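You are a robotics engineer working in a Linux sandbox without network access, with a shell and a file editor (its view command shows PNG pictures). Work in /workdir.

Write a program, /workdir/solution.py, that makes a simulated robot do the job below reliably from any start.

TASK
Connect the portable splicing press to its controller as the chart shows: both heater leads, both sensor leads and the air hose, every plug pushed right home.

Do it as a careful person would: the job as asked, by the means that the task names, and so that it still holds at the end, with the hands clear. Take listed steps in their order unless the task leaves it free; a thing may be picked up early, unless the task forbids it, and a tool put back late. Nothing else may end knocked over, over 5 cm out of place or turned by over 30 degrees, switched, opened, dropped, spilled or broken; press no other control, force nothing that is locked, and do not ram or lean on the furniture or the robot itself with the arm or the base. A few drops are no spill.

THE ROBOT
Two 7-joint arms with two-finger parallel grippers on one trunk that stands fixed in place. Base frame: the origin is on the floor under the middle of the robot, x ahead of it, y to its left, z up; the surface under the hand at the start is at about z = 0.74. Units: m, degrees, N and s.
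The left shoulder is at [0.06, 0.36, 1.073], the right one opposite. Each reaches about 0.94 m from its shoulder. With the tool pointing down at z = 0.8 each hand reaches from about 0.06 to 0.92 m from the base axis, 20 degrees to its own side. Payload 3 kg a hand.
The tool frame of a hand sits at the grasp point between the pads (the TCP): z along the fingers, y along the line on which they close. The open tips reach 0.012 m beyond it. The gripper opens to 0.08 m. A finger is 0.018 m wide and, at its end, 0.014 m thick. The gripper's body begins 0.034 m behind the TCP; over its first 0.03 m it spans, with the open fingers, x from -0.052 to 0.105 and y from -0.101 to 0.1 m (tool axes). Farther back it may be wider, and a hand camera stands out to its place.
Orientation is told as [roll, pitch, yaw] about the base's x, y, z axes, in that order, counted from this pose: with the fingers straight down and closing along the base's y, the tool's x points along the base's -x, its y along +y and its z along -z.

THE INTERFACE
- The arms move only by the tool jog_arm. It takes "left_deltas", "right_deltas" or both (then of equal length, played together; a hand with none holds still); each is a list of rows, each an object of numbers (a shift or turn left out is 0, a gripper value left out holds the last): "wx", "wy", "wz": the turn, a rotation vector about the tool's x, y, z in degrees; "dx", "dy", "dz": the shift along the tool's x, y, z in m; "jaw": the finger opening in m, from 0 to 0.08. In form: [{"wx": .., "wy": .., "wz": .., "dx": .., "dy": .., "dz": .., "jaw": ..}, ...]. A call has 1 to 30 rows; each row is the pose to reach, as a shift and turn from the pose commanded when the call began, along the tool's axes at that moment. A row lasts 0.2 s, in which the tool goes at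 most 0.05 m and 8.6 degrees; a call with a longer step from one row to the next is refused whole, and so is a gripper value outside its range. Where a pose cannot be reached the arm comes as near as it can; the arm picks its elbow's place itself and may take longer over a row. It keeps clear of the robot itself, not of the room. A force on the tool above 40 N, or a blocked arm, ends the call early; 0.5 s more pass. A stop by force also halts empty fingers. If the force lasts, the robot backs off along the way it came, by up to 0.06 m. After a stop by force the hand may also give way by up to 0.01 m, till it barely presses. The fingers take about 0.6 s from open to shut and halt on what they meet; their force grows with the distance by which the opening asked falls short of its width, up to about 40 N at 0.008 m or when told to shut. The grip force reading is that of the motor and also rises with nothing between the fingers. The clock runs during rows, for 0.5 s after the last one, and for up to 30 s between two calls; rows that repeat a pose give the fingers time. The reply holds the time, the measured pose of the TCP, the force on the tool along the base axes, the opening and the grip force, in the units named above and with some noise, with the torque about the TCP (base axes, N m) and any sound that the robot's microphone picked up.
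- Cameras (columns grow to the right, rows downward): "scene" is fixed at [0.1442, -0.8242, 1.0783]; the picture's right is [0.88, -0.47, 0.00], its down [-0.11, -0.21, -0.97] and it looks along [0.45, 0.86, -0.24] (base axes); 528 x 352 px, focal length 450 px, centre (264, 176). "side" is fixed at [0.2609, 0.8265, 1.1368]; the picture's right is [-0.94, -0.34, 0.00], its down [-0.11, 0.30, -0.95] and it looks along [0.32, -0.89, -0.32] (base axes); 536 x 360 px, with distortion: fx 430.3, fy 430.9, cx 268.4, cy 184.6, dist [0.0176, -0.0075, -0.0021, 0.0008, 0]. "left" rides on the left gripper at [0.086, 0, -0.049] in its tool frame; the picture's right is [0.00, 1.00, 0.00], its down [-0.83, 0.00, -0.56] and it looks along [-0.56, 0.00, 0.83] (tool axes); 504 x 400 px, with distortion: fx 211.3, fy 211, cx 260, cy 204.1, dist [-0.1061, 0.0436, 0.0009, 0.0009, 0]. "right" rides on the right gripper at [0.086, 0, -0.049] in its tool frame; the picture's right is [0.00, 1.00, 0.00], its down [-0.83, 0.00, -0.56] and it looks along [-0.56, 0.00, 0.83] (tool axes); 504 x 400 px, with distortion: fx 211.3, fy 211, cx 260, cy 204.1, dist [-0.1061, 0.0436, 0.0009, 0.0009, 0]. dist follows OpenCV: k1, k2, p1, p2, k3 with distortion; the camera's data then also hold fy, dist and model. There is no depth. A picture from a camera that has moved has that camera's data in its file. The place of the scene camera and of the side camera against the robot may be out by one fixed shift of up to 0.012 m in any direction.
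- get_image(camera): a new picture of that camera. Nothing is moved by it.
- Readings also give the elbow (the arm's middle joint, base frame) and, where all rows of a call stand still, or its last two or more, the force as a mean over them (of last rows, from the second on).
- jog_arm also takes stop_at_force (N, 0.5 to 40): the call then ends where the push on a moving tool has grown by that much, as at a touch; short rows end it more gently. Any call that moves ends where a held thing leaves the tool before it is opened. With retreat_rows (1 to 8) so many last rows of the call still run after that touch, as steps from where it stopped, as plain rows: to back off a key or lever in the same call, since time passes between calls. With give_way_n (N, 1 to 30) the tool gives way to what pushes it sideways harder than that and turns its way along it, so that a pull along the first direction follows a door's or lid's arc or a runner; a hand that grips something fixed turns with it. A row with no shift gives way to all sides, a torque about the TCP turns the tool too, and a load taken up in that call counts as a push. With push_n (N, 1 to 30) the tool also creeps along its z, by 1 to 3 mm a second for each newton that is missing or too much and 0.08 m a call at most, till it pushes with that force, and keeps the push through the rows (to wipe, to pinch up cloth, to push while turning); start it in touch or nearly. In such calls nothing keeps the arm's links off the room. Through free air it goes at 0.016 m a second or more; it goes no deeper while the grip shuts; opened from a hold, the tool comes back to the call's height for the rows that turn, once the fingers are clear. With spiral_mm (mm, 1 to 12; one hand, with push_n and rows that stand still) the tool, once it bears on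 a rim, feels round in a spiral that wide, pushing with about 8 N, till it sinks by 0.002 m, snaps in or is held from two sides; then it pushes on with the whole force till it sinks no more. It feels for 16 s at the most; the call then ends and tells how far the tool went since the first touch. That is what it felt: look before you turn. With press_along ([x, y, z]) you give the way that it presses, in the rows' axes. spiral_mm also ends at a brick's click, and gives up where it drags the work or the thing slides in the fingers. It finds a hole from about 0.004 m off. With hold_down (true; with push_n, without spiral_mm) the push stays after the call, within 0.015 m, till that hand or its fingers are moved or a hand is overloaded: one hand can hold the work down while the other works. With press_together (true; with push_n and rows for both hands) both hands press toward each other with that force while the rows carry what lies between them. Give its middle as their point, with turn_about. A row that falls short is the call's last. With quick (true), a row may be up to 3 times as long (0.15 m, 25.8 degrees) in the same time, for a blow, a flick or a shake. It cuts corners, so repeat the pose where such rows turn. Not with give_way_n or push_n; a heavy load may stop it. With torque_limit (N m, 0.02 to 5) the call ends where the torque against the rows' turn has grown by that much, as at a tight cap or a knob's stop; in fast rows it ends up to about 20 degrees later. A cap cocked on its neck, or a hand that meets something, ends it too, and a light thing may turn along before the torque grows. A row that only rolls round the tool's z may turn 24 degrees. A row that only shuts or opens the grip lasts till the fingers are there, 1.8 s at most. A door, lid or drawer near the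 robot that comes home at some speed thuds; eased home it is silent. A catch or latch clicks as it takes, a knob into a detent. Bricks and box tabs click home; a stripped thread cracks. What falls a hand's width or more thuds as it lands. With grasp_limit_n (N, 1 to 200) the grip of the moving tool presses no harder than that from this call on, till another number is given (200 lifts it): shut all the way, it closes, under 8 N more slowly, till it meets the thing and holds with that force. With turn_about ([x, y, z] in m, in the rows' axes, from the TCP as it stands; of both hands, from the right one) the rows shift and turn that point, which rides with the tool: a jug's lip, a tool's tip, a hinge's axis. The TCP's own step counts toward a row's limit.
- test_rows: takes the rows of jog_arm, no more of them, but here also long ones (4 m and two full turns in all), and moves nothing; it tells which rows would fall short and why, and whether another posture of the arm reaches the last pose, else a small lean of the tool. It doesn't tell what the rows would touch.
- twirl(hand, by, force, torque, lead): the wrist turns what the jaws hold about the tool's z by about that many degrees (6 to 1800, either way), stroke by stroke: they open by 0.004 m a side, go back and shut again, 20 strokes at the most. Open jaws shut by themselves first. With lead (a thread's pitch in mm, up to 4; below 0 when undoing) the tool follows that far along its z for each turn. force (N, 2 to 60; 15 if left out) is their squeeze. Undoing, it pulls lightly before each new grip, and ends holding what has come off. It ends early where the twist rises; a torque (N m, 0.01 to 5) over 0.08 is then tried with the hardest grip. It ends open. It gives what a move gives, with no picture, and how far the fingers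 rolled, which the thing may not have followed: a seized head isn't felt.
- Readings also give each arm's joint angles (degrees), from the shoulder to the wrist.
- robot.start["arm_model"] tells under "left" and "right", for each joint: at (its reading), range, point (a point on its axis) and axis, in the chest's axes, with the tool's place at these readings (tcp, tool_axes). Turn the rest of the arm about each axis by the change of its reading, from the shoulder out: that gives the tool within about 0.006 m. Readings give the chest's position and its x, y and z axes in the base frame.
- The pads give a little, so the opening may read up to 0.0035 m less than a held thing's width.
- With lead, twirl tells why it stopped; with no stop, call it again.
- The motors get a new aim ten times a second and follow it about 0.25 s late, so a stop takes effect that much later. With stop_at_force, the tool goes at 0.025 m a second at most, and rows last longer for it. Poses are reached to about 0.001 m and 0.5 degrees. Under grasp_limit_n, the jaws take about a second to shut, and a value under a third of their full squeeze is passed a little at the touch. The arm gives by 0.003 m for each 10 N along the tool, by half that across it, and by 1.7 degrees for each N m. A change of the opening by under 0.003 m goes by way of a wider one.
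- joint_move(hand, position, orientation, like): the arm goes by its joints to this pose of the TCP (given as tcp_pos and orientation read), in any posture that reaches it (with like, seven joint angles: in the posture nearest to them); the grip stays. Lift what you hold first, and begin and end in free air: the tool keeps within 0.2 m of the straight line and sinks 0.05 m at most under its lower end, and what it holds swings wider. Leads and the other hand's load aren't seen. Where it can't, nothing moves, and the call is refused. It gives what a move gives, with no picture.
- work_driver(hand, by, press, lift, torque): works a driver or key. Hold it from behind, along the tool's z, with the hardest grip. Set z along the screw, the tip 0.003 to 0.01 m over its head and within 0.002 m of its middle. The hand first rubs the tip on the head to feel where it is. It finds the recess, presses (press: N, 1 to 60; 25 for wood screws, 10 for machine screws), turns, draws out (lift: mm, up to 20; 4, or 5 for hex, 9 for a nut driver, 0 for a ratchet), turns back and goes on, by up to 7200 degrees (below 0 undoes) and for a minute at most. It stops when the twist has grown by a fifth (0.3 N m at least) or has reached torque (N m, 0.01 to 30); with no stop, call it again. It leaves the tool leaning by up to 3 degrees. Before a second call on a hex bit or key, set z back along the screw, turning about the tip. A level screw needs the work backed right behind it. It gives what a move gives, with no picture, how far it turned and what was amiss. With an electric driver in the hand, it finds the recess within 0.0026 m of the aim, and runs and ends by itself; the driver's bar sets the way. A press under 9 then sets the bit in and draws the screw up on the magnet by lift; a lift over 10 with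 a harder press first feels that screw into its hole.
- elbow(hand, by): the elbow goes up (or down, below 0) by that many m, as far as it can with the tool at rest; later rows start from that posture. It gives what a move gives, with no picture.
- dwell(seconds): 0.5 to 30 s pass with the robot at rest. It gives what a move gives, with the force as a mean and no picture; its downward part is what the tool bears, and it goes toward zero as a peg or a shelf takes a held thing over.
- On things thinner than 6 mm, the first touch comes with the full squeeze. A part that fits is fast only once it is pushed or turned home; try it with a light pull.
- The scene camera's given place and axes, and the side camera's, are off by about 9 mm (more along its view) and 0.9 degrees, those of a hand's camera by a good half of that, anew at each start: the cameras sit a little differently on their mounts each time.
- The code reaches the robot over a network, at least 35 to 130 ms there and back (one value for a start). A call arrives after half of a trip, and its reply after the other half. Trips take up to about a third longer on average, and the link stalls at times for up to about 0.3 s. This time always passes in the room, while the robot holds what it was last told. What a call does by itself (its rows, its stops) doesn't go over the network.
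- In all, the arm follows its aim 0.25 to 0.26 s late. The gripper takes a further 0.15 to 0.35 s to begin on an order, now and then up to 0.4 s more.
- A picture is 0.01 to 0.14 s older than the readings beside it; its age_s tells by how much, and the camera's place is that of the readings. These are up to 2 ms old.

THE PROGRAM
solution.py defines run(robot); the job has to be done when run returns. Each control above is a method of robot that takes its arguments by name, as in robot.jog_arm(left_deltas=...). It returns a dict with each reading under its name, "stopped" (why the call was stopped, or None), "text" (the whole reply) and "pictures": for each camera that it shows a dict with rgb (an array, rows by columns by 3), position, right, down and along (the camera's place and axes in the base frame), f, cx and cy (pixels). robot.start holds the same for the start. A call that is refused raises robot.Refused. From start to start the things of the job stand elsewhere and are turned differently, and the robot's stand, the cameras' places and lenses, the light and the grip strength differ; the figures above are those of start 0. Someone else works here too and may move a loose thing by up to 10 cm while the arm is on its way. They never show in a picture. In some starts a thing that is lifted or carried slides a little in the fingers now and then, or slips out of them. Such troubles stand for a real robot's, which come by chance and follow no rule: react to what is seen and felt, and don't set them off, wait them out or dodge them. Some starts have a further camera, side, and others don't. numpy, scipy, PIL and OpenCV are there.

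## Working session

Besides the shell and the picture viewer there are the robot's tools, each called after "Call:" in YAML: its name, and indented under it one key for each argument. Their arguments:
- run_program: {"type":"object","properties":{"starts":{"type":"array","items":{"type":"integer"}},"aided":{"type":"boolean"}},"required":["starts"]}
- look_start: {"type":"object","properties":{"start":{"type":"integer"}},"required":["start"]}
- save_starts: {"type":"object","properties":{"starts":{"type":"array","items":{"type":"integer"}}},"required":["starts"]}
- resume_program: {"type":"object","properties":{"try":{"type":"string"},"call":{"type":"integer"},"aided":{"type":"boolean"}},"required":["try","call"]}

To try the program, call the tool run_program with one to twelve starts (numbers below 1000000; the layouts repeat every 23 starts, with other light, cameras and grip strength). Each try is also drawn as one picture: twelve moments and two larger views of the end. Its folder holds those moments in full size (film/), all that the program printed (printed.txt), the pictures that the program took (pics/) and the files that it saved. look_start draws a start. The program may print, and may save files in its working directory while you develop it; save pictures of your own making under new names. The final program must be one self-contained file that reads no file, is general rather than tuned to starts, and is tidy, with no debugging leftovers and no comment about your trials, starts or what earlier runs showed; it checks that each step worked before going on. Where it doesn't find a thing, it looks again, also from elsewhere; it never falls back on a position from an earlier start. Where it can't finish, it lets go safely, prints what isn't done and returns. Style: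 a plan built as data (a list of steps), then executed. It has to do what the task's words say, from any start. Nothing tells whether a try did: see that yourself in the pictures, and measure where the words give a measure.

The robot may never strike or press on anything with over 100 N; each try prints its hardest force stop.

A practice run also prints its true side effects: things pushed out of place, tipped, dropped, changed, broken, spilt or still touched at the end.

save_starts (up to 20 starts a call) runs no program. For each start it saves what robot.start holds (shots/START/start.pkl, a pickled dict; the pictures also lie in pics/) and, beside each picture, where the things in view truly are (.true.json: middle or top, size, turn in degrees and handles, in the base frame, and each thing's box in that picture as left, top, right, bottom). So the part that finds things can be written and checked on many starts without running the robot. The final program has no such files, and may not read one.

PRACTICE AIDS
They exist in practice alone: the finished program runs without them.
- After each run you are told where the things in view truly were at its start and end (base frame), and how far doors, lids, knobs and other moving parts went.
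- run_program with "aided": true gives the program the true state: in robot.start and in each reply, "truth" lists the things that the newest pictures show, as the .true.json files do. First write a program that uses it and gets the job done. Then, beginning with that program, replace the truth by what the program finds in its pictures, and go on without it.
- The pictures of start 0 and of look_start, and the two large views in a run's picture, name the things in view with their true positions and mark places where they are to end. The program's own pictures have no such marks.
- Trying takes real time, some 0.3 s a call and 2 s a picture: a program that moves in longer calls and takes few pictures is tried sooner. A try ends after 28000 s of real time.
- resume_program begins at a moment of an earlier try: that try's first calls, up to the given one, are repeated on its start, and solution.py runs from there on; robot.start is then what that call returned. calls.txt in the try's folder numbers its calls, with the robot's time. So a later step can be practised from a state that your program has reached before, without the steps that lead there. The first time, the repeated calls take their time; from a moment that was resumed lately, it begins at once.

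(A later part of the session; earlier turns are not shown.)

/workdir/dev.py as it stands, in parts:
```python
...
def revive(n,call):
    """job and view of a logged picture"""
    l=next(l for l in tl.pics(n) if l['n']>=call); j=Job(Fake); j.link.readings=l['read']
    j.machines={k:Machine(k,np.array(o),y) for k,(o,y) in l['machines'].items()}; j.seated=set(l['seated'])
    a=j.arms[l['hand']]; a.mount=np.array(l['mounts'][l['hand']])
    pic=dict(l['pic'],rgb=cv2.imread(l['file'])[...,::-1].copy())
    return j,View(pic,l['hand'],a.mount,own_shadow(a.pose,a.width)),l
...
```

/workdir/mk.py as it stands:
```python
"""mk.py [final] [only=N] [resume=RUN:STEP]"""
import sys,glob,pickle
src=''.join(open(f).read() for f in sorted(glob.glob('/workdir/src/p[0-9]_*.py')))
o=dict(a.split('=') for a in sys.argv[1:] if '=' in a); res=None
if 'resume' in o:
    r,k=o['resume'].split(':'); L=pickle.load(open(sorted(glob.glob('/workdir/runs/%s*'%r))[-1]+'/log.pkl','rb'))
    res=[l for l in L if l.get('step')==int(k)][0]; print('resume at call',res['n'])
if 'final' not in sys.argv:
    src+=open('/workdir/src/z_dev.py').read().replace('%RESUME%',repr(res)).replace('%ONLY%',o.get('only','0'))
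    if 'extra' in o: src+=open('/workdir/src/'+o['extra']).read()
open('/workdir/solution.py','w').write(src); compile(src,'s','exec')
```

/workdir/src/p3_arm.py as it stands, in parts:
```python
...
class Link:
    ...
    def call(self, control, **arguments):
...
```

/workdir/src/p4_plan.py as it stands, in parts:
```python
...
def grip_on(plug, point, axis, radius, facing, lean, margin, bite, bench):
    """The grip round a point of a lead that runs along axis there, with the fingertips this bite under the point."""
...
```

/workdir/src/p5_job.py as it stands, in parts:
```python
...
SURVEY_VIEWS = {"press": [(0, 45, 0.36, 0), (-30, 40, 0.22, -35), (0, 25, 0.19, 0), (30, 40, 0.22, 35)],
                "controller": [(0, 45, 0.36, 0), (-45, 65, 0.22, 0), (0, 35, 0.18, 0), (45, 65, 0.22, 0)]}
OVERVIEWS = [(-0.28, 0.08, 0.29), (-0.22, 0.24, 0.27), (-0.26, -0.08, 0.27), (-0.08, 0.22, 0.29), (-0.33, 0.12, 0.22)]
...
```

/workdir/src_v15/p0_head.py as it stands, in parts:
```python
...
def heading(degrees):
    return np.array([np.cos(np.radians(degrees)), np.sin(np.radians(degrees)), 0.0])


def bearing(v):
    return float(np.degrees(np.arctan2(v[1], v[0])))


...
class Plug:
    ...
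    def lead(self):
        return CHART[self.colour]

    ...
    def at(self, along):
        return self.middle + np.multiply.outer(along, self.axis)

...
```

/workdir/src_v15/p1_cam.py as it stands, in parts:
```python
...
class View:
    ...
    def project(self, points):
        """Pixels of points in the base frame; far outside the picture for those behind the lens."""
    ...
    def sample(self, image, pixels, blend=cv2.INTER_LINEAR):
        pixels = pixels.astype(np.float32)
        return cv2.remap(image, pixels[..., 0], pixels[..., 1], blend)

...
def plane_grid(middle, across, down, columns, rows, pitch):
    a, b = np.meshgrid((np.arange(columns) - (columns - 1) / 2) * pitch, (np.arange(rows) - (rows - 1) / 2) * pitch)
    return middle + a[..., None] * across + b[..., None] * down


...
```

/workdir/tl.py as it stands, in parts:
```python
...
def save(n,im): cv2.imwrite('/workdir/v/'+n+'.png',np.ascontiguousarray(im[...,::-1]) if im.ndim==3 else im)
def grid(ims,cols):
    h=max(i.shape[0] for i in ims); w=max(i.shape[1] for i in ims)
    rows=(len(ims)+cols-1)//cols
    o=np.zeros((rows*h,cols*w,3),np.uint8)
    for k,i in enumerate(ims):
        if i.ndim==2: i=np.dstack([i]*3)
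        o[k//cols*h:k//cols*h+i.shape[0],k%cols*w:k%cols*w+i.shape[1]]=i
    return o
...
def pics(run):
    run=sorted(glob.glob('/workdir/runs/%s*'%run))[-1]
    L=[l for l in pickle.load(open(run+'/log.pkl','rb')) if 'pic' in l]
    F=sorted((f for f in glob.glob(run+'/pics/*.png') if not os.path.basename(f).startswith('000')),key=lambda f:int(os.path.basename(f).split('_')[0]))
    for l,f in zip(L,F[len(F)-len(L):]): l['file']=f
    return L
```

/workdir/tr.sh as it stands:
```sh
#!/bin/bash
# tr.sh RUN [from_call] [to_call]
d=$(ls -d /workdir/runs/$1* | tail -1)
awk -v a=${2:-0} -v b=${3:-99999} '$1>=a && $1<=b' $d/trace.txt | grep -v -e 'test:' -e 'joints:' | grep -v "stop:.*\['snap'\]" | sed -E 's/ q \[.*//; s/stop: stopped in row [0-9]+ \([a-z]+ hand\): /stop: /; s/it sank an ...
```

```bash
cd /workdir; ./tr.sh 017_start34 226 330 | grep -v picked | cut -c1-120; cat > v_top.py <<'E'
"""v_top.py cols RUN call... : overview pictures redrawn from above"""
from dev import *
ims=[]
for a in sys.argv[2:]:
    if '_' in a: r=a; continue
    n=[l['n'] for l in tl.pics(r) if l['tag']=='over' and l['n']>=int(a)][0]
    j,v,l=revive(r,n); m=j.machines['controller' if l['hand']=='right' else 'press']
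    mid=m.origin+([-0.15,0.04,0.004] if l['hand']=='right' else [-0.11,0.0,0.004])
    g=plane_grid(mid,heading(-90),heading(180),380,215,0.0017)
    im=v.sample(v.rgb,v.project(g),cv2.INTER_CUBIC)
    cv2.putText(im,'%s:%d'%(r[9:],n),(5,im.shape[0]-8),0,0.6,(255,0,255),2); ims.append(im)
tl.save('a',tl.grid(ims,int(sys.argv[1])))
E
python v_top.py 4 017_start34 226 245 265 285 017_start23 197 220 245 265 017_start45 236 255 275 300 017_start29 204 225 245 265
```

```text
226 STEP 9 connect controller red
237 grip red [0.611,-0.233] -92 r10.0 t2 face 36 skew -52 lean 30 jaw 79 cost 3.8 [(90,0)]
248 laid [0.607,-0.236] face 36
258 grip red [0.608,-0.234] -94 r10.0 t2 face 34 skew -52 lean 0 jaw 79 cost 5.4 [(90,0)]
268 laid [0.608,-0.233] face 34
277 grip red [0.609,-0.234] -94 r10.0 t2 face 8 skew -78 lean 0 jaw 80 cost 6.4 [(90,0)]
282 stop: touch [] [0.609,-0.234,0.759] [-1.6,-0.2,2.7]
286 stop: touch [] [0.6091,-0.2333,0.7591] [0.2,-0.7,0.6]
288 laid [0.609,-0.234] face 8
297 grip red [0.616,-0.232] -94 r10.0 t2 face -16 skew 78 lean 0 jaw 80 cost 7.5 [(90,0)]
300 stop: touch [] [0.6174,-0.2319,0.757] [-0.1,-0.5,-0.5]
304 stop: touch [] [0.6154,-0.2317,0.7572] [-0.7,-0.2,0.3]
306 laid [0.616,-0.231] face -16
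315 grip red [0.612,-0.228] -90 r3.5 t1 face -95 skew -5 lean 0 jaw 18 cost 6.1 [(90,0)]
320 stop: touch [] [0.6145,-0.1663,0.7632] [0.1,-0.6,2.3]
320 TROUBLE pick the fingers did not get down round the red plug
```

View /workdir/v/a.png

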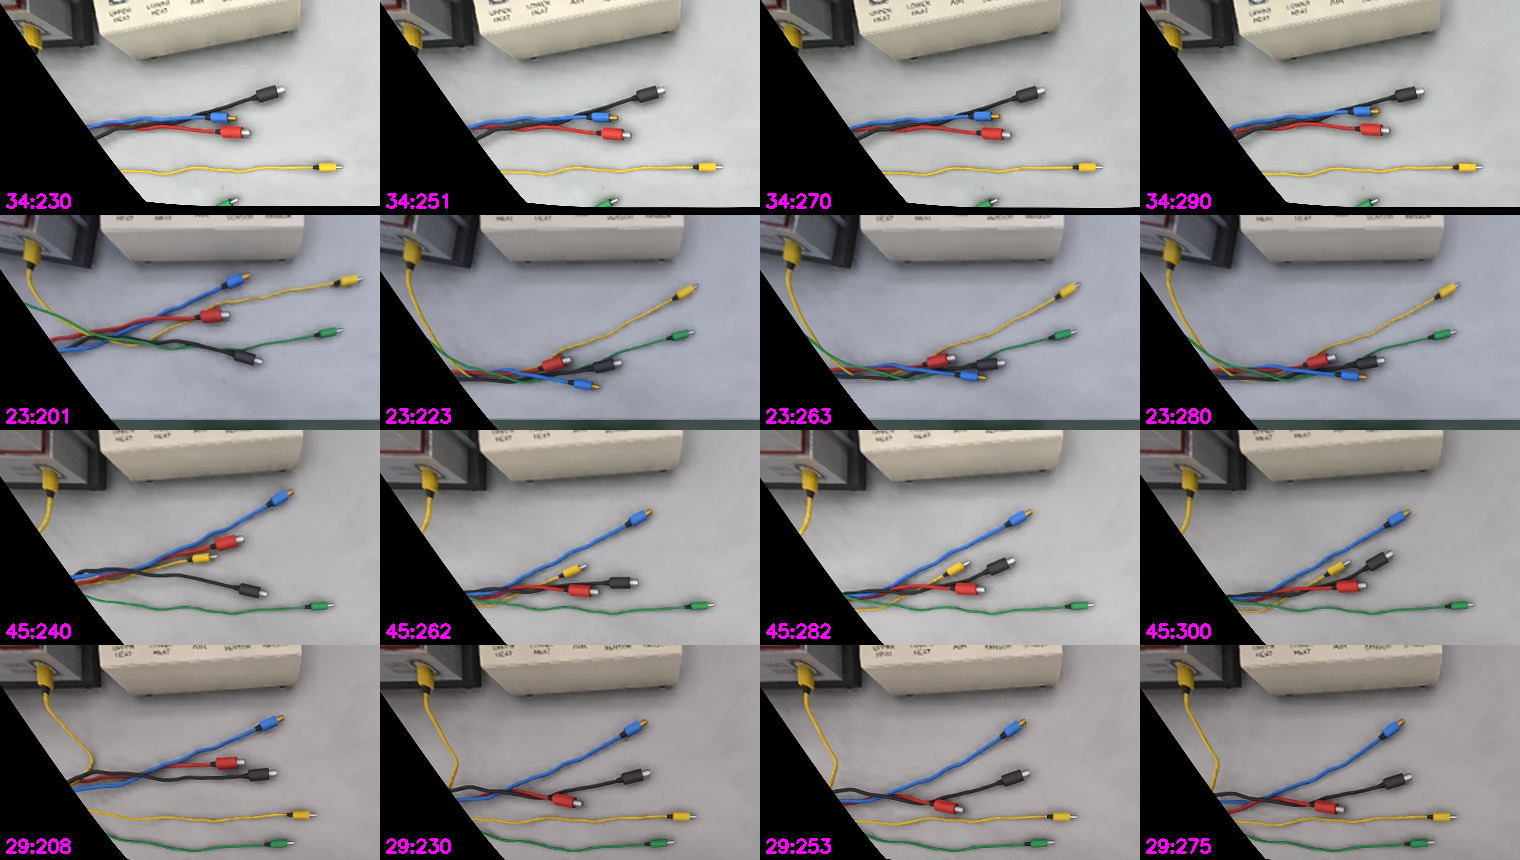

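```bash
cd /workdir; cat > src/e8.py <<'E'

def firm_grips(plug, machine, lean, bench, skews=(0, -10, 10, -20, 20, -30, 30)):
    lean += np.sign(lean) * min(np.degrees(np.arcsin(plug.axis[2])), 0)
    if machine.name == "press":
        point, facing = plug.at(plug.lead.barrel / 2 - 0.0085 - 0.44 * plug.lead.barrel), bearing(plug.axis)
    else:
        point, facing = plug.at(plug.lead.barrel / 2 - 0.016), bearing(-plug.axis)
    return [replace(grip_on(plug, point, plug.axis, plug.lead.radius, facing + skew, lean, margin, 0.0027, bench), firm=True)
            for skew in skews for margin in (0.013, 0.008)]
E
python mk.py resume=017_start29:9 extra=e8.py only=14; grep -h "mouth" runs/017*/trace.txt | sed -E 's/.*fwd//' | sort | uniq -c | sort -rn | awk '{printf "%s;", $0}' | tr -s ' ' | cut -c1-1500
```

```text
resume at call 204
 4 [1.0, 0.0, 1.0] tilt 90; 3 [-0.0, -1.0, -1.0] tilt 1; 2 [1.0, 0.0, 0.0] tilt 90; 2 [0.0, 1.0, -0.0] tilt 90; 2 [0.0, 0.0, 2.0] tilt 90; 2 [0.0, 0.0, -0.0] tilt 90; 2 [-0.0, 1.0, 0.0] tilt 90; 2 [-0.0, 0.0, -0.0] tilt 90; 2 [-0.0, -1.0, 2.0] tilt 1; 1 [6.0, 1.0, -0.0] tilt 92; 1 [3.0, 0.0, -1.0] tilt 2; 1 [3.0, -1.0, 2.0] tilt 1; 1 [2.0, 0.0, -0.0] tilt 3; 1 [1.0, 2.0, 1.0] tilt 90; 1 [1.0, 1.0, 5.0] tilt 90; 1 [1.0, 1.0, 1.0] tilt 92; 1 [1.0, 1.0, 0.0] tilt 0; 1 [1.0, 0.0, 4.0] tilt 95; 1 [1.0, 0.0, 2.0] tilt 1; 1 [1.0, 0.0, 1.0] tilt 3; 1 [1.0, 0.0, -0.0] tilt 90; 1 [1.0, -2.0, 2.0] tilt 92; 1 [1.0, -1.0, 1.0] tilt 92; 1 [1.0, -1.0, 1.0] tilt 91; 1 [1.0, -1.0, 1.0] tilt 5; 1 [1.0, -1.0, 0.0] tilt 90; 1 [1.0, -1.0, -1.0] tilt 92; 1 [1.0, -1.0, -0.0] tilt 91; 1 [1.0, -0.0, 7.0] tilt 3; 1 [1.0, -0.0, 4.0] tilt 1; 1 [1.0, -0.0, 2.0] tilt 90; 1 [1.0, -0.0, 2.0] tilt 0; 1 [1.0, -0.0, 1.0] tilt 90; 1 [1.0, -0.0, 1.0] tilt 1; 1 [1.0, -0.0, 0.0]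 tilt 90; 1 [1.0, -0.0, 0.0] tilt 1; 1 [1.0, -0.0, -1.0] tilt 90; 1 [0.0, 3.0, 3.0] tilt 90; 1 [0.0, 3.0, 1.0] tilt 91; 1 [0.0, 1.0, 2.0] tilt 91; 1 [0.0, 1.0, 0.0] tilt 92; 1 [0.0, 1.0, 0.0] tilt 91; 1 [0.0, 1.0, 0.0] tilt 4; 1 [0.0, 1.0, -1.0] tilt 90; 1 [0.0, 1.0, -0.0] tilt 93; 1 [0.0, 0.0, 6.0] tilt 90; 1 [0.0, 0.0, 4.0] tilt 4; 1 [0.0, 0.0, 1.0] tilt 90; 1 [0.0, 0.0, 1.0] tilt 88; 1 [0.0, 0.0, -1.0] tilt 90; 1 [0.0, 0.0, -1.0] tilt 1; 1 [0.0, -2.0, 5.0] tilt 6; 1 [0.0, -2.0, 5.0] tilt 4; 1 [0.0, -2.0, 2.0] tilt 2; 1 [0.0, -1.0, 4.0] t
```

```bash
cd /workdir && wc -l src/*.py && cat e8.py && cat src/p0_head.py src/p4_plan.py
```

```text
   97 src/base.py
   16 src/e1.py
   23 src/e2.py
   32 src/e3.py
   36 src/e4.py
   45 src/e5.py
   29 src/e6.py
    5 src/e7.py
    9 src/e8.py
  228 src/p0_head.py
  194 src/p1_cam.py
  201 src/p2_plug.py
  160 src/p3_arm.py
  196 src/p4_plan.py
  431 src/p5_job.py
   43 src/x_collect.py
   86 src/z_dev.py
 1831 totalcat: e8.py: No such file or directory
```

Call:
resume_program:
  try: "017_start29"
  call: 204
  aided: true

```text
start 29: the program ran to its end; ended at 615 s after 158 calls; force stops 0; side effects: none; picture: runs/018_start29/film.png
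truly, at the start (base frame, m): red heater lead middle [0.627, 0.051, 0.745]; red heater plug middle [0.628, 0.347, 0.75], turned -180.0 degrees; red heater plug middle [0.63, -0.246, 0.75], turned 1.0 degrees; black heater lead middle [0.533, 0.055, 0.746]; black heater plug middle [0.512, 0.35, 0.75], turned -177.0 degrees; black heater plug middle [0.604, -0.23, 0.75], turned 20.0 degrees; blue air hose middle [0.68, -0.065, 0.744]; blue air plug middle [0.656, 0.228, 0.748], turned -175.0 degrees; blue air plug middle [0.704, -0.357, 0.748], turned -176.0 degrees; green sensor lead middle [0.489, -0.015, 0.743]; green sensor plug middle [0.489, 0.279, 0.747], turned 0.0 degrees; green sensor plug middle [0.488, -0.308, 0.747], turned 180.0 degrees; yellow sensor lead middle [0.556, -0.044, 0.743]; yellow sensor plug middle [0.584, 0.248, 0.747], turned -5.0 degrees; yellow sensor plug middle [0.527, -0.336, 0.747], turned 0.0 degrees; portable splicing press middle [0.804, 0.141, 0.824], turned -89.0 degrees
truly, at the end (base frame, m): red heater lead middle [0.666, 0.069, 0.826]; red heater plug middle [0.727, 0.244, 0.84], turned -87.0 degrees; red heater plug middle [0.782, -0.093, 0.818], turned 150.0 degrees; black heater lead middle [0.685, 0.023, 0.823]; black heater plug middle [0.728, 0.194, 0.785], turned -84.0 degrees; black heater plug middle [0.785, -0.145, 0.818], turned -159.0 degrees; blue air hose middle [0.696, -0.023, 0.846]; blue air plug middle [0.732, 0.139, 0.879], turned -72.0 degrees; blue air plug middle [0.789, -0.197, 0.815], turned 124.0 degrees; green sensor lead middle [0.688, -0.073, 0.815]; green sensor plug middle [0.733, 0.085, 0.84], turned -88.0 degrees; green sensor plug middle [0.792, -0.249, 0.815], turned 155.0 degrees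; yellow sensor lead middle [0.707, -0.092, 0.818]; yellow sensor plug middle [0.734, 0.035, 0.785], turned -80.0 degrees; yellow sensor plug middle [0.796, -0.301, 0.815], turned -46.0 degrees; press controller middle [0.811, -0.196, 0.806], turned -86.0 degrees
seated 10 pops 0 real 1256
```

```bash
cd /workdir && cat src/e8.py && ./tr.sh 018 | head -80
```

```text
def firm_grips(plug, machine, lean, bench, skews=(0, -10, 10, -20, 20, -30, 30)):
    lean += np.sign(lean) * min(np.degrees(np.arcsin(plug.axis[2])), 0)
    if machine.name == "press":
        point, facing = plug.at(plug.lead.barrel / 2 - 0.0085 - 0.44 * plug.lead.barrel), bearing(plug.axis)
    else:
        point, facing = plug.at(plug.lead.barrel / 2 - 0.016), bearing(-plug.axis)
    return [replace(grip_on(plug, point, plug.axis, plug.lead.radius, facing + skew, lean, margin, 0.0027, bench), firm=True)
            for skew in skews for margin in (0.013, 0.008)]
204 STEP 9 connect controller red
215 grip red [0.617,-0.222] -87 firm r10.0 t7 face 93 skew 0 lean -39 jaw 33 cost 1.3 [(90,0)]
222 picked firm=True w 17.9 [7.9,-0.0,23.2]
223 lifted up/lat/fwd [-1.0,0.0,-0.0] tilt 90
231 mouth up/lat/fwd [-1.0,-0.0,0.0] tilt 1
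232 insert True [0.0,0.3,-0.9] w 17.9
234 STEP 10 connect controller black
243 grip black [0.611,-0.281] -106 firm r10.0 t7 face 84 skew 10 lean -39 jaw 38 cost 0.1 [(90,0)]
250 picked firm=True w 18.6 [8.9,-0.2,22.8]
251 lifted up/lat/fwd [-0.0,1.0,1.0] tilt 90
258 mouth up/lat/fwd [-1.0,-0.0,2.0] tilt 1
259 insert True [-0.0,0.7,-2.4] w 18.6
261 STEP 11 connect controller blue
270 grip blue [0.694,-0.282] -95 r8.0 t2 face 33 skew -52 lean 30 jaw 73 cost 3.7 [(90,0)]
277 picked firm=False w 14.5 [12.1,-0.8,2.7]
283 laid [0.605,-0.276] face 94
293 grip blue [0.601,-0.301] -97 firm r8.0 t5 face 83 skew 0 lean -39 jaw 29 cost 0.0 [(90,0)]
300 picked firm=True w 14.3 [9.2,0.9,24.0]
301 lifted up/lat/fwd [-0.0,-1.0,0.0] tilt 90
307 mouth up/lat/fwd [-0.0,-1.0,0.0] tilt 1
308 insert True [1.1,2.0,-0.8] w 14.3
310 STEP 12 connect controller green
319 grip green [0.483,-0.308] -86 firm r7.0 t4 face 94 skew 0 lean -39 jaw 27 cost 0.0 [(90,0)]
326 picked firm=True w 12.7 [8.7,0.5,23.1]
327 lifted up/lat/fwd [0.0,-1.0,-0.0] tilt 90
334 mouth up/lat/fwd [1.0,-0.0,1.0] tilt 1
335 insert True [0.6,2.3,-0.2] w 12.7
337 STEP 13 connect controller yellow
346 grip yellow [0.544,-0.326] -111 firm r7.0 t4 face 69 skew 0 lean -39 jaw 27 cost 0.0 [(90,0)]
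353 picked firm=True w 12.0 [7.2,2.0,23.1]
354 lifted up/lat/fwd [0.0,-2.0,-1.0] tilt 90
359 mouth up/lat/fwd [0.0,-2.0,-0.0] tilt 1
360 insert True [2.0,1.6,0.1] w 12.4
362 END
```

```bash
cd /workdir && cat src/p0_head.py src/p4_plan.py
```

```text
"""Connect the splicing press to its controller: five leads, ten plugs."""
import re
from dataclasses import dataclass, replace
from functools import lru_cache
from itertools import groupby, islice, product

import cv2
import numpy as np
from scipy.optimize import least_squares
from scipy.spatial.transform import Rotation

UP = np.array([0.0, 0.0, 1.0])
BENCH_Z = 0.74


# ---------------------------------------------------------------- the equipment

@dataclass(frozen=True)
class Lead:
    """A lead and the plug at either end of it; lengths in m."""
    socket: str
    hue: float
    radius: float
    barrel: float
    pin_radius: float
    cord_radius: float


PIN, BOOT, CORD = 0.013, 0.010, 0.54

CHART = {
    "red": Lead("upper heat", 2, 0.010, 0.034, 0.0065, 0.0035),
    "black": Lead("lower heat", None, 0.010, 0.034, 0.0065, 0.0035),
    "blue": Lead("air", 216, 0.008, 0.028, 0.0045, 0.0035),
    "green": Lead("upper sensor", 140, 0.007, 0.028, 0.0032, 0.0022),
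    "yellow": Lead("lower sensor", 50, 0.007, 0.028, 0.0032, 0.0022),
}

# A machine's frame: x away from the robot, y to the left, z up, origin on the bench under AIR.
SOCKETS = {
    "press": {"upper heat": (0, 0.105, 0.100), "lower heat": (0, 0.055, 0.045), "air": (0, 0, 0.140),
              "upper sensor": (0, -0.055, 0.100), "lower sensor": (0, -0.105, 0.045)},
    "controller": {"upper heat": (0, 0.104, 0.0618), "lower heat": (0, 0.052, 0.0618), "air": (0, 0, 0.0618),
                   "upper sensor": (0, -0.052, 0.0618), "lower sensor": (0, -0.104, 0.0618)},
}
INWARD = {"press": (1.0, 0, 0), "controller": (0, 0, -1.0)}
BLOCKS = {
    "press": [((0.0005, -0.150, 0), (0.121, 0.150, 0.157))],
    "controller": [((-0.048, -0.140, 0), (0.092, 0.140, 0.061)), ((0.053, -0.140, 0), (0.092, 0.140, 0.132))],
}
HAND_FOR = {"press": "left", "controller": "right"}
OUTWARD = {"press": 1, "controller": -1}


# ---------------------------------------------------------------- geometry

def unit(v):
    v = np.asarray(v, float)
    return v / np.linalg.norm(v, axis=-1, keepdims=True)


def turn(degrees):
    """Rotation matrix of a rotation vector."""
    return Rotation.from_rotvec(np.asarray(degrees, float), degrees=True).as_matrix()


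def turn_of(matrix):
    return Rotation.from_matrix(matrix).as_rotvec(degrees=True)


def axes(z, x):
    """Frame with this z axis and its x axis as near to x as can be."""
    z = unit(z)
    x = unit(np.asarray(x, float) - np.dot(x, z) * z)
    return np.column_stack([x, np.cross(z, x), z])


def heading(degrees):
    return np.array([np.cos(np.radians(degrees)), np.sin(np.radians(degrees)), 0.0])


def bearing(v):
    return float(np.degrees(np.arctan2(v[1], v[0])))


def distance(a, b):
    return float(np.linalg.norm(np.asarray(a) - b))


def wrapped(degrees, period=360):
    return (degrees + period / 2) % period - period / 2


def box_gaps(points, low, high):
    """Distance of points from an upright box, below zero inside it."""
    out = np.maximum(low - points, points - high)
    return np.linalg.norm(np.maximum(out, 0), axis=-1) + np.minimum(out.max(axis=-1), 0)


@dataclass
class Pose:
    position: np.ndarray
    frame: np.ndarray

    def shifted(self, by):
        return Pose(self.position + by, self.frame)

    def raised_to(self, z):
        return self.shifted(UP * max(z - self.position[2], 0.0))

    def world(self, local):
        return np.asarray(local, float) @ self.frame.T + self.position

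    def local(self, points):
        return (np.asarray(points) - self.position) @ self.frame

    def sees(self, other):
        """The other pose in this one's frame."""
        return Pose(self.local(other.position), self.frame.T @ other.frame)

    def carrying(self, held):
        """The tool pose that brings a thing, held so in the tool's frame, to this pose."""
        frame = self.frame @ held.frame.T
        return Pose(self.position - frame @ held.position, frame)

    def steps_to(self, other, shift, degrees):
        move, twist = other.position - self.position, turn_of(other.frame @ self.frame.T)
        count = int(max(1, np.ceil(np.linalg.norm(move) / shift), np.ceil(np.linalg.norm(twist) / degrees)))
        return [Pose(self.position + move * k / count, turn(twist * k / count) @ self.frame) for k in range(1, count + 1)]


@dataclass
class Box:
    pose: Pose
    low: tuple
    high: tuple

    def gap(self, points):
        return box_gaps(self.pose.local(points), np.array(self.low), np.array(self.high))

    def corners(self):
        return self.pose.world(list(product(*zip(self.low, self.high))))

    def hides(self, eye, points):
        start = self.pose.local(eye)
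        way = self.pose.local(points) - start + 1e-9
        a, b = (self.low - start) / way, (self.high - start) / way
        enters, leaves = np.minimum(a, b).max(axis=-1), np.maximum(a, b).min(axis=-1)
        return (enters < np.minimum(leaves, 1)) & (leaves > 0)


def standing(position, yaw):
    return Pose(np.asarray(position, float), turn(UP * yaw))


@dataclass
class Machine:
    name: str
    origin: np.ndarray
    yaw: float

    @property
    def pose(self):
        return standing(self.origin, self.yaw)

    @property
    def inward(self):
        return self.pose.frame @ INWARD[self.name]

    @property
    def middle(self):
        return np.mean([self.socket(colour) for colour in CHART], axis=0)

    def socket(self, colour):
        return self.pose.world(SOCKETS[self.name][CHART[colour].socket])

    def home(self, colour, roll):
        """A plug's pose in its socket; the side that was its top looks up, or at the robot."""
        top = UP if self.name == "press" else -heading(self.yaw)
        return Pose(self.socket(colour), axes(self.inward, top) @ turn([0, 0, roll]))

    def seated_plug(self, colour):
        return Plug(colour, self.socket(colour) - self.inward * CHART[colour].barrel / 2, self.inward)

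    def face_axes(self):
        left = heading(self.yaw + 90)
        return left, np.cross(self.inward, left)

    def boxes(self):
        return [Box(self.pose, low, high) for low, high in BLOCKS[self.name]]


@dataclass
class Plug:
    """The middle of a plug's barrel and the way its pin points; one not seen is inferred from its cord."""
    colour: str
    middle: np.ndarray
    axis: np.ndarray
    seen: bool = True

    @property
    def lead(self):
        return CHART[self.colour]

    @property
    def tip(self):
        return self.at(self.lead.barrel / 2 + PIN)

    @property
    def pose(self):
        """At the barrel's front, with z along the pin and x up."""
        return Pose(self.at(self.lead.barrel / 2), axes(self.axis, [0.001, 0, 1]))

    @property
    def tail(self):
        return self.at(-self.lead.barrel / 2 - BOOT)

    def at(self, along):
        return self.middle + np.multiply.outer(along, self.axis)

    def box(self, margin):
        reach = self.lead.radius + margin
        return Box(self.pose, (-reach, -reach, -self.lead.barrel - BOOT - margin), (reach, reach, 0))

    def rims(self):
        angles = np.linspace(0, 2 * np.pi, 24, endpoint=False)
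        circle = np.c_[np.cos(angles), np.sin(angles), 0 * angles] @ self.pose.frame.T * self.lead.radius
        return np.vstack([self.at(end * self.lead.barrel / 2) + circle for end in (-1, 1)])


# ---------------------------------------------------------------- planning

ROOMY = 0.02


class Space:
    """The machines and plugs that a hand has to keep clear of."""

    def __init__(self, machines, plugs, stub=0.0):
        self.bench = float(np.mean([machine.origin[2] for machine in machines] or [BENCH_Z]))
        self.machines, self.plugs = machines, plugs
        self.boxes = [box for machine in machines for box in machine.boxes()]
        balls = [np.c_[box.corners(), np.zeros(8)] for box in self.boxes]
        for plug in plugs:
            lead = plug.lead
            balls.append(np.c_[plug.at(np.linspace(-0.5, 0.5, 4) * (lead.barrel - lead.radius)), np.full(4, lead.radius)])
            balls.append(np.c_[[plug.tip, *np.linspace(plug.tail, plug.tail - stub * plug.axis, 4)], np.full(5, 0.005)])
        self.balls = np.vstack([(0, 0, 0, 0), *balls])

    def including(self, plugs):
        return Space(self.machines, self.plugs + plugs)

    def clearance(self, pose, jaw, held=None):
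        boxes, points = hand_shape(int(round(jaw * 1000)))
        if held is not None:
            points = np.vstack([points, held.world(outline((-0.01, -0.01, -0.01), (0.01, 0.01, PIN)))])
        points = pose.world(points)
        near = box_gaps(pose.local(self.balls[:, :3])[:, None], boxes[:, 0], boxes[:, 1]).min(axis=1) - self.balls[:, 3]
        return float(min([near.min()] + [box.gap(points).min() for box in self.boxes]))

    def headroom(self, pose, jaw):
        """Height of the hand's lowest point over the bench."""
        return float(pose.world(hand_shape(int(round(jaw * 1000)))[1])[:, 2].min() - self.bench)

    def route(self, start, goal, jaw, held=None, floor=0.0):
        """The quickest clear way, as a list of (pose, whether it is tight there), at least as high as floor."""
        ends = [start, goal]
        least = min([ROOMY / 2] + [self.clearance(pose, jaw, held) - 0.001 for pose in ends])
        lowest = min([0.03] + [self.headroom(pose, jaw) - 0.002 for pose in ends])
        ways = [ends] if floor <= min(pose.position[2] for pose in ends) else []
        level = max(start.position[2], goal.position[2], floor)
        for rise, *backs in product((0, 0.04, 0.08, 0.13, 0.19), (0, 0.06, 0.12), (0, 0.06, 0.12)):
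            ways.append([start, *(end.raised_to(level + rise).shifted([-back, 0, 0]) for end, back in zip(ends, backs)), goal])
        ways = [[step for a, b in zip(way, way[1:]) for step in a.steps_to(b, 0.015, 7.5)] for way in ways]
        best, best_cost = None, np.inf
        for steps in sorted(ways, key=len):
            cost, tight = len(steps), []
            for pose in steps:
                gap = self.clearance(pose, jaw, held)
                tight.append(gap < ROOMY)
                cost += np.inf if gap < least or self.headroom(pose, jaw) < lowest else 8 * tight[-1]
                if cost >= best_cost:
                    break
            else:
                best, best_cost = list(zip(steps, tight)), cost
        if best is None:
            raise Trouble("there is no clear way for the hand")
        return best


@dataclass
class Grip:
    """A way to take hold of a lead; tips is the fingertips' height over the bench, radius that of the part
    between them, and aligned is how the plug lies once the fingers have shut."""
    pose: Pose
    jaw: float
    facing: float
    tips: float
    aligned: Plug
    radius: float
    firm: bool
    cost: float

    @property
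    def on_cord(self):
        return self.radius < self.aligned.lead.radius


def grip_on(plug, point, axis, radius, facing, lean, margin, bite, bench):
    """The grip round a point of a lead that runs along axis there, with the fingertips this bite under the point."""
    frame, skew = tool_frame(facing, lean), wrapped(facing - bearing(axis), 180)
    slant, tilt = np.radians(min(abs(skew), 80)), np.radians(lean)
    tips = max(point[2] - bite - bench, 0.0008)
    rise = bench + tips + 0.012 * np.cos(tilt) + 0.009 * abs(np.sin(tilt)) - point[2]
    position = point + rise * UP - min(rise, 0.007) * np.tan(tilt) * heading(facing)
    jaw = min(OPEN, 2 * (radius / np.cos(slant) + 0.014 * np.tan(slant)) + margin)
    way = turn(UP * skew) @ axis
    aligned = Plug(plug.colour, point + way * ((plug.middle - point) @ axis), way)
    strain = max(abs(wrapped(facing)) - 95, 0) / 30
    return Grip(Pose(position, frame), jaw, facing, tips, aligned, radius, False,
                (skew / 40) ** 2 + strain + 0.3 * (margin < 0.01))


def clutter(grip, top, others):
    """The risk, from 0 to about 1.5, that the fingers land on another lead or pinch it too."""
    ground = plane_grid(np.r_[grip.pose.position[:2], top.corner[2]], heading(grip.facing), heading(grip.facing + 90),
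                        26, int((grip.jaw + 0.029) / 0.001), 0.001)
    heights = top.read(others, ground)
    area = np.clip((heights[heights > 0] - grip.tips) / 0.003 + 0.1, 0.04, 1).sum()
    return float(min(area / 50, 1) + area / 600)


def ranked(grips, space, top, others, tried):
    """Those grips for which there is room, the best first."""
    usable = []
    for grip in grips:
        gap = min(space.clearance(grip.pose.shifted(UP * rise), grip.jaw) for rise in (0, 0.03))
        if gap > 0.004:
            again = sum(distance(grip.pose.position, other.pose.position) < 0.03 and abs(grip.tips - other.tips) < 0.001
                        and abs(wrapped(grip.facing - other.facing)) < 20 for other in tried)
            risk = (7 if grip.firm else 3) * clutter(grip, top, others) if top else 0
            cost = grip.cost + max(0.015 - gap, 0) * 60 + 1.5 * again + risk + (0 if grip.firm else 0.6 * len(tried))
            usable.append(replace(grip, cost=cost))
    return sorted(usable, key=lambda grip: grip.cost)


def firm_grips(plug, machine, lean, bench, skews=(0, -10, 10, -20, 20, -30, 30)):
    """Grips with which this plug can go into the machine."""
    lean += np.sign(lean) * min(np.degrees(np.arcsin(plug.axis[2])), 0)
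    if machine.name == "press":
        point, facing = plug.at(plug.lead.barrel / 2 - 0.0085 - 0.44 * plug.lead.barrel), bearing(plug.axis)
    else:
        point, facing = plug.at(plug.lead.barrel / 2 - 0.016), bearing(-plug.axis)
    return [replace(grip_on(plug, point, plug.axis, plug.lead.radius, facing + skew, lean, margin, 0.0054, bench), firm=True)
            for skew in skews for margin in (0.013, 0.008)]


def loose_grips(plug, top, cords=()):
    """Grips on the barrel or on these stretches of cord that are good enough to move the plug elsewhere.
    A shallow grip stays above cords that lie beside the barrel; a slant of about 65 degrees would let it slip."""
    lead, places = plug.lead, []
    if plug.seen:
        places += [(plug.middle, plug.axis, lead.radius, (0, 15, 30, 42, 52, 78, 90), lead.radius - 0.0015, 2.0),
                   (plug.middle, plug.axis, lead.radius, (0, 15, 30), 0.0027, 2.4)]
    for line in cords:
        for before, point, after in zip(line[:-2:2], line[1:-1:2], line[2::2]):
            way = unit(after - before)
            if distance(point, plug.tail) > 0.015:
                places.append((np.r_[point[:2], top.bench + lead.cord_radius], way * np.sign(way @ (plug.middle - point)),
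                               lead.cord_radius, (0, 20, 40), lead.cord_radius, 3 + 15 * distance(point, plug.tail)))
    grips = []
    for point, axis, radius, skews, bite, cost in places:
        facings = {round(wrapped(bearing(axis) + skew * way + back)) for skew in skews for way in (1, -1) for back in (0, 180)}
        for facing, lean in product(sorted(facings), (0, 30, -30)):
            if -95 <= facing <= 120:
                grip = grip_on(plug, point, axis, radius, facing, lean, 0.011, bite, top.bench)
                grips.append(replace(grip, cost=cost + 0.8 * grip.cost + abs(lean) / 100))
    return grips


def seatings(space, machine, colour, held):
    """Tool poses that have the held plug home in its socket, with their clearances; the best first."""
    found = []
    for roll in range(-45, 46, 5):
        pose, jaw = machine.home(colour, roll).carrying(held), 2 * CHART[colour].radius + 0.008
        gap = min(space.clearance(pose.shifted(-back * machine.inward), jaw) for back in (0, 0.02, 0.04))
        found.append((pose, min(gap, space.headroom(pose, jaw)), roll))
    return [(pose, gap) for pose, gap, roll in sorted(found, key=lambda f: abs(f[2]) * 1e-4 - min(f[1], 0.012))]


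def lean_for(space, machine, colour):
    """The fingers' lean with which the hand has most room at this socket."""
    def room(lean):
        plug = Plug(colour, UP * (space.bench + CHART[colour].radius), heading(0))
        grip = firm_grips(plug, machine, lean, space.bench)[0]
        return min(seatings(space, machine, colour, grip.pose.sees(grip.aligned.pose))[0][1], 0.008)

    return 30 if machine.name == "press" else max((-39, -35, -31, -27), key=room)


def resting_places(top, plug, machine, anchor, trailing):
    """Free places on the bench where this plug could lie, the best first; anchor is where its other end is fast,
    trailing how far it hangs from the hand.
    A good place neither drags the cord along, nor bows it, nor lays it across others."""
    outward, found = OUTWARD[machine.name], []
    free = distance_from((top.others(plug) > 0) | ~top.seen, top.pitch)
    inland = distance_from(~top.top, top.pitch)
    cord = top.cord_from(plug, 0.2)
    root = cord[-1] - heading(90 * outward) * (0.2 - 0.01 * len(cord))
    foreign = [mask for colour, mask in top.masks.items() if colour != plug.colour]
    front = min(low[0] for low, _ in BLOCKS[machine.name])
    for depth, side, slew in product(np.arange(min(0.04 + 0.6 * trailing, 0.15), 0.23, 0.01), np.arange(-0.06, 0.31, 0.02), (0, 15, 30)):
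        middle = machine.pose.world([front - depth, side * outward, plug.lead.radius])
        laid = Plug(plug.colour, middle, heading(machine.yaw + 90 * outward - slew))
        line = laid.at(np.linspace(-0.035, 0.025, 7))
        room = top.read(free, line).min()
        if room < 0.012 or top.read(inland, line).min() < 0.06 or (anchor is not None and distance(anchor, middle) > CORD - 0.08):
            continue
        crossed = sum(top.read(mask, np.linspace(laid.tail, root, 100)[:70]).sum() > 1 for mask in foreign)
        pull = distance(middle, root) - distance(plug.middle, root)
        strain = max(-pull, 0) * 20 + max(pull, 0) * (12 if anchor is None else -3)
        bend = abs(wrapped(bearing(laid.axis) - bearing(middle - root)))
        found.append((8 * distance(middle, plug.middle) + strain + 80 * max(0.033 - room, 0) + 0.5 * crossed + bend / 150, laid))
    return [laid for _, laid in sorted(found, key=lambda f: f[0])]
```

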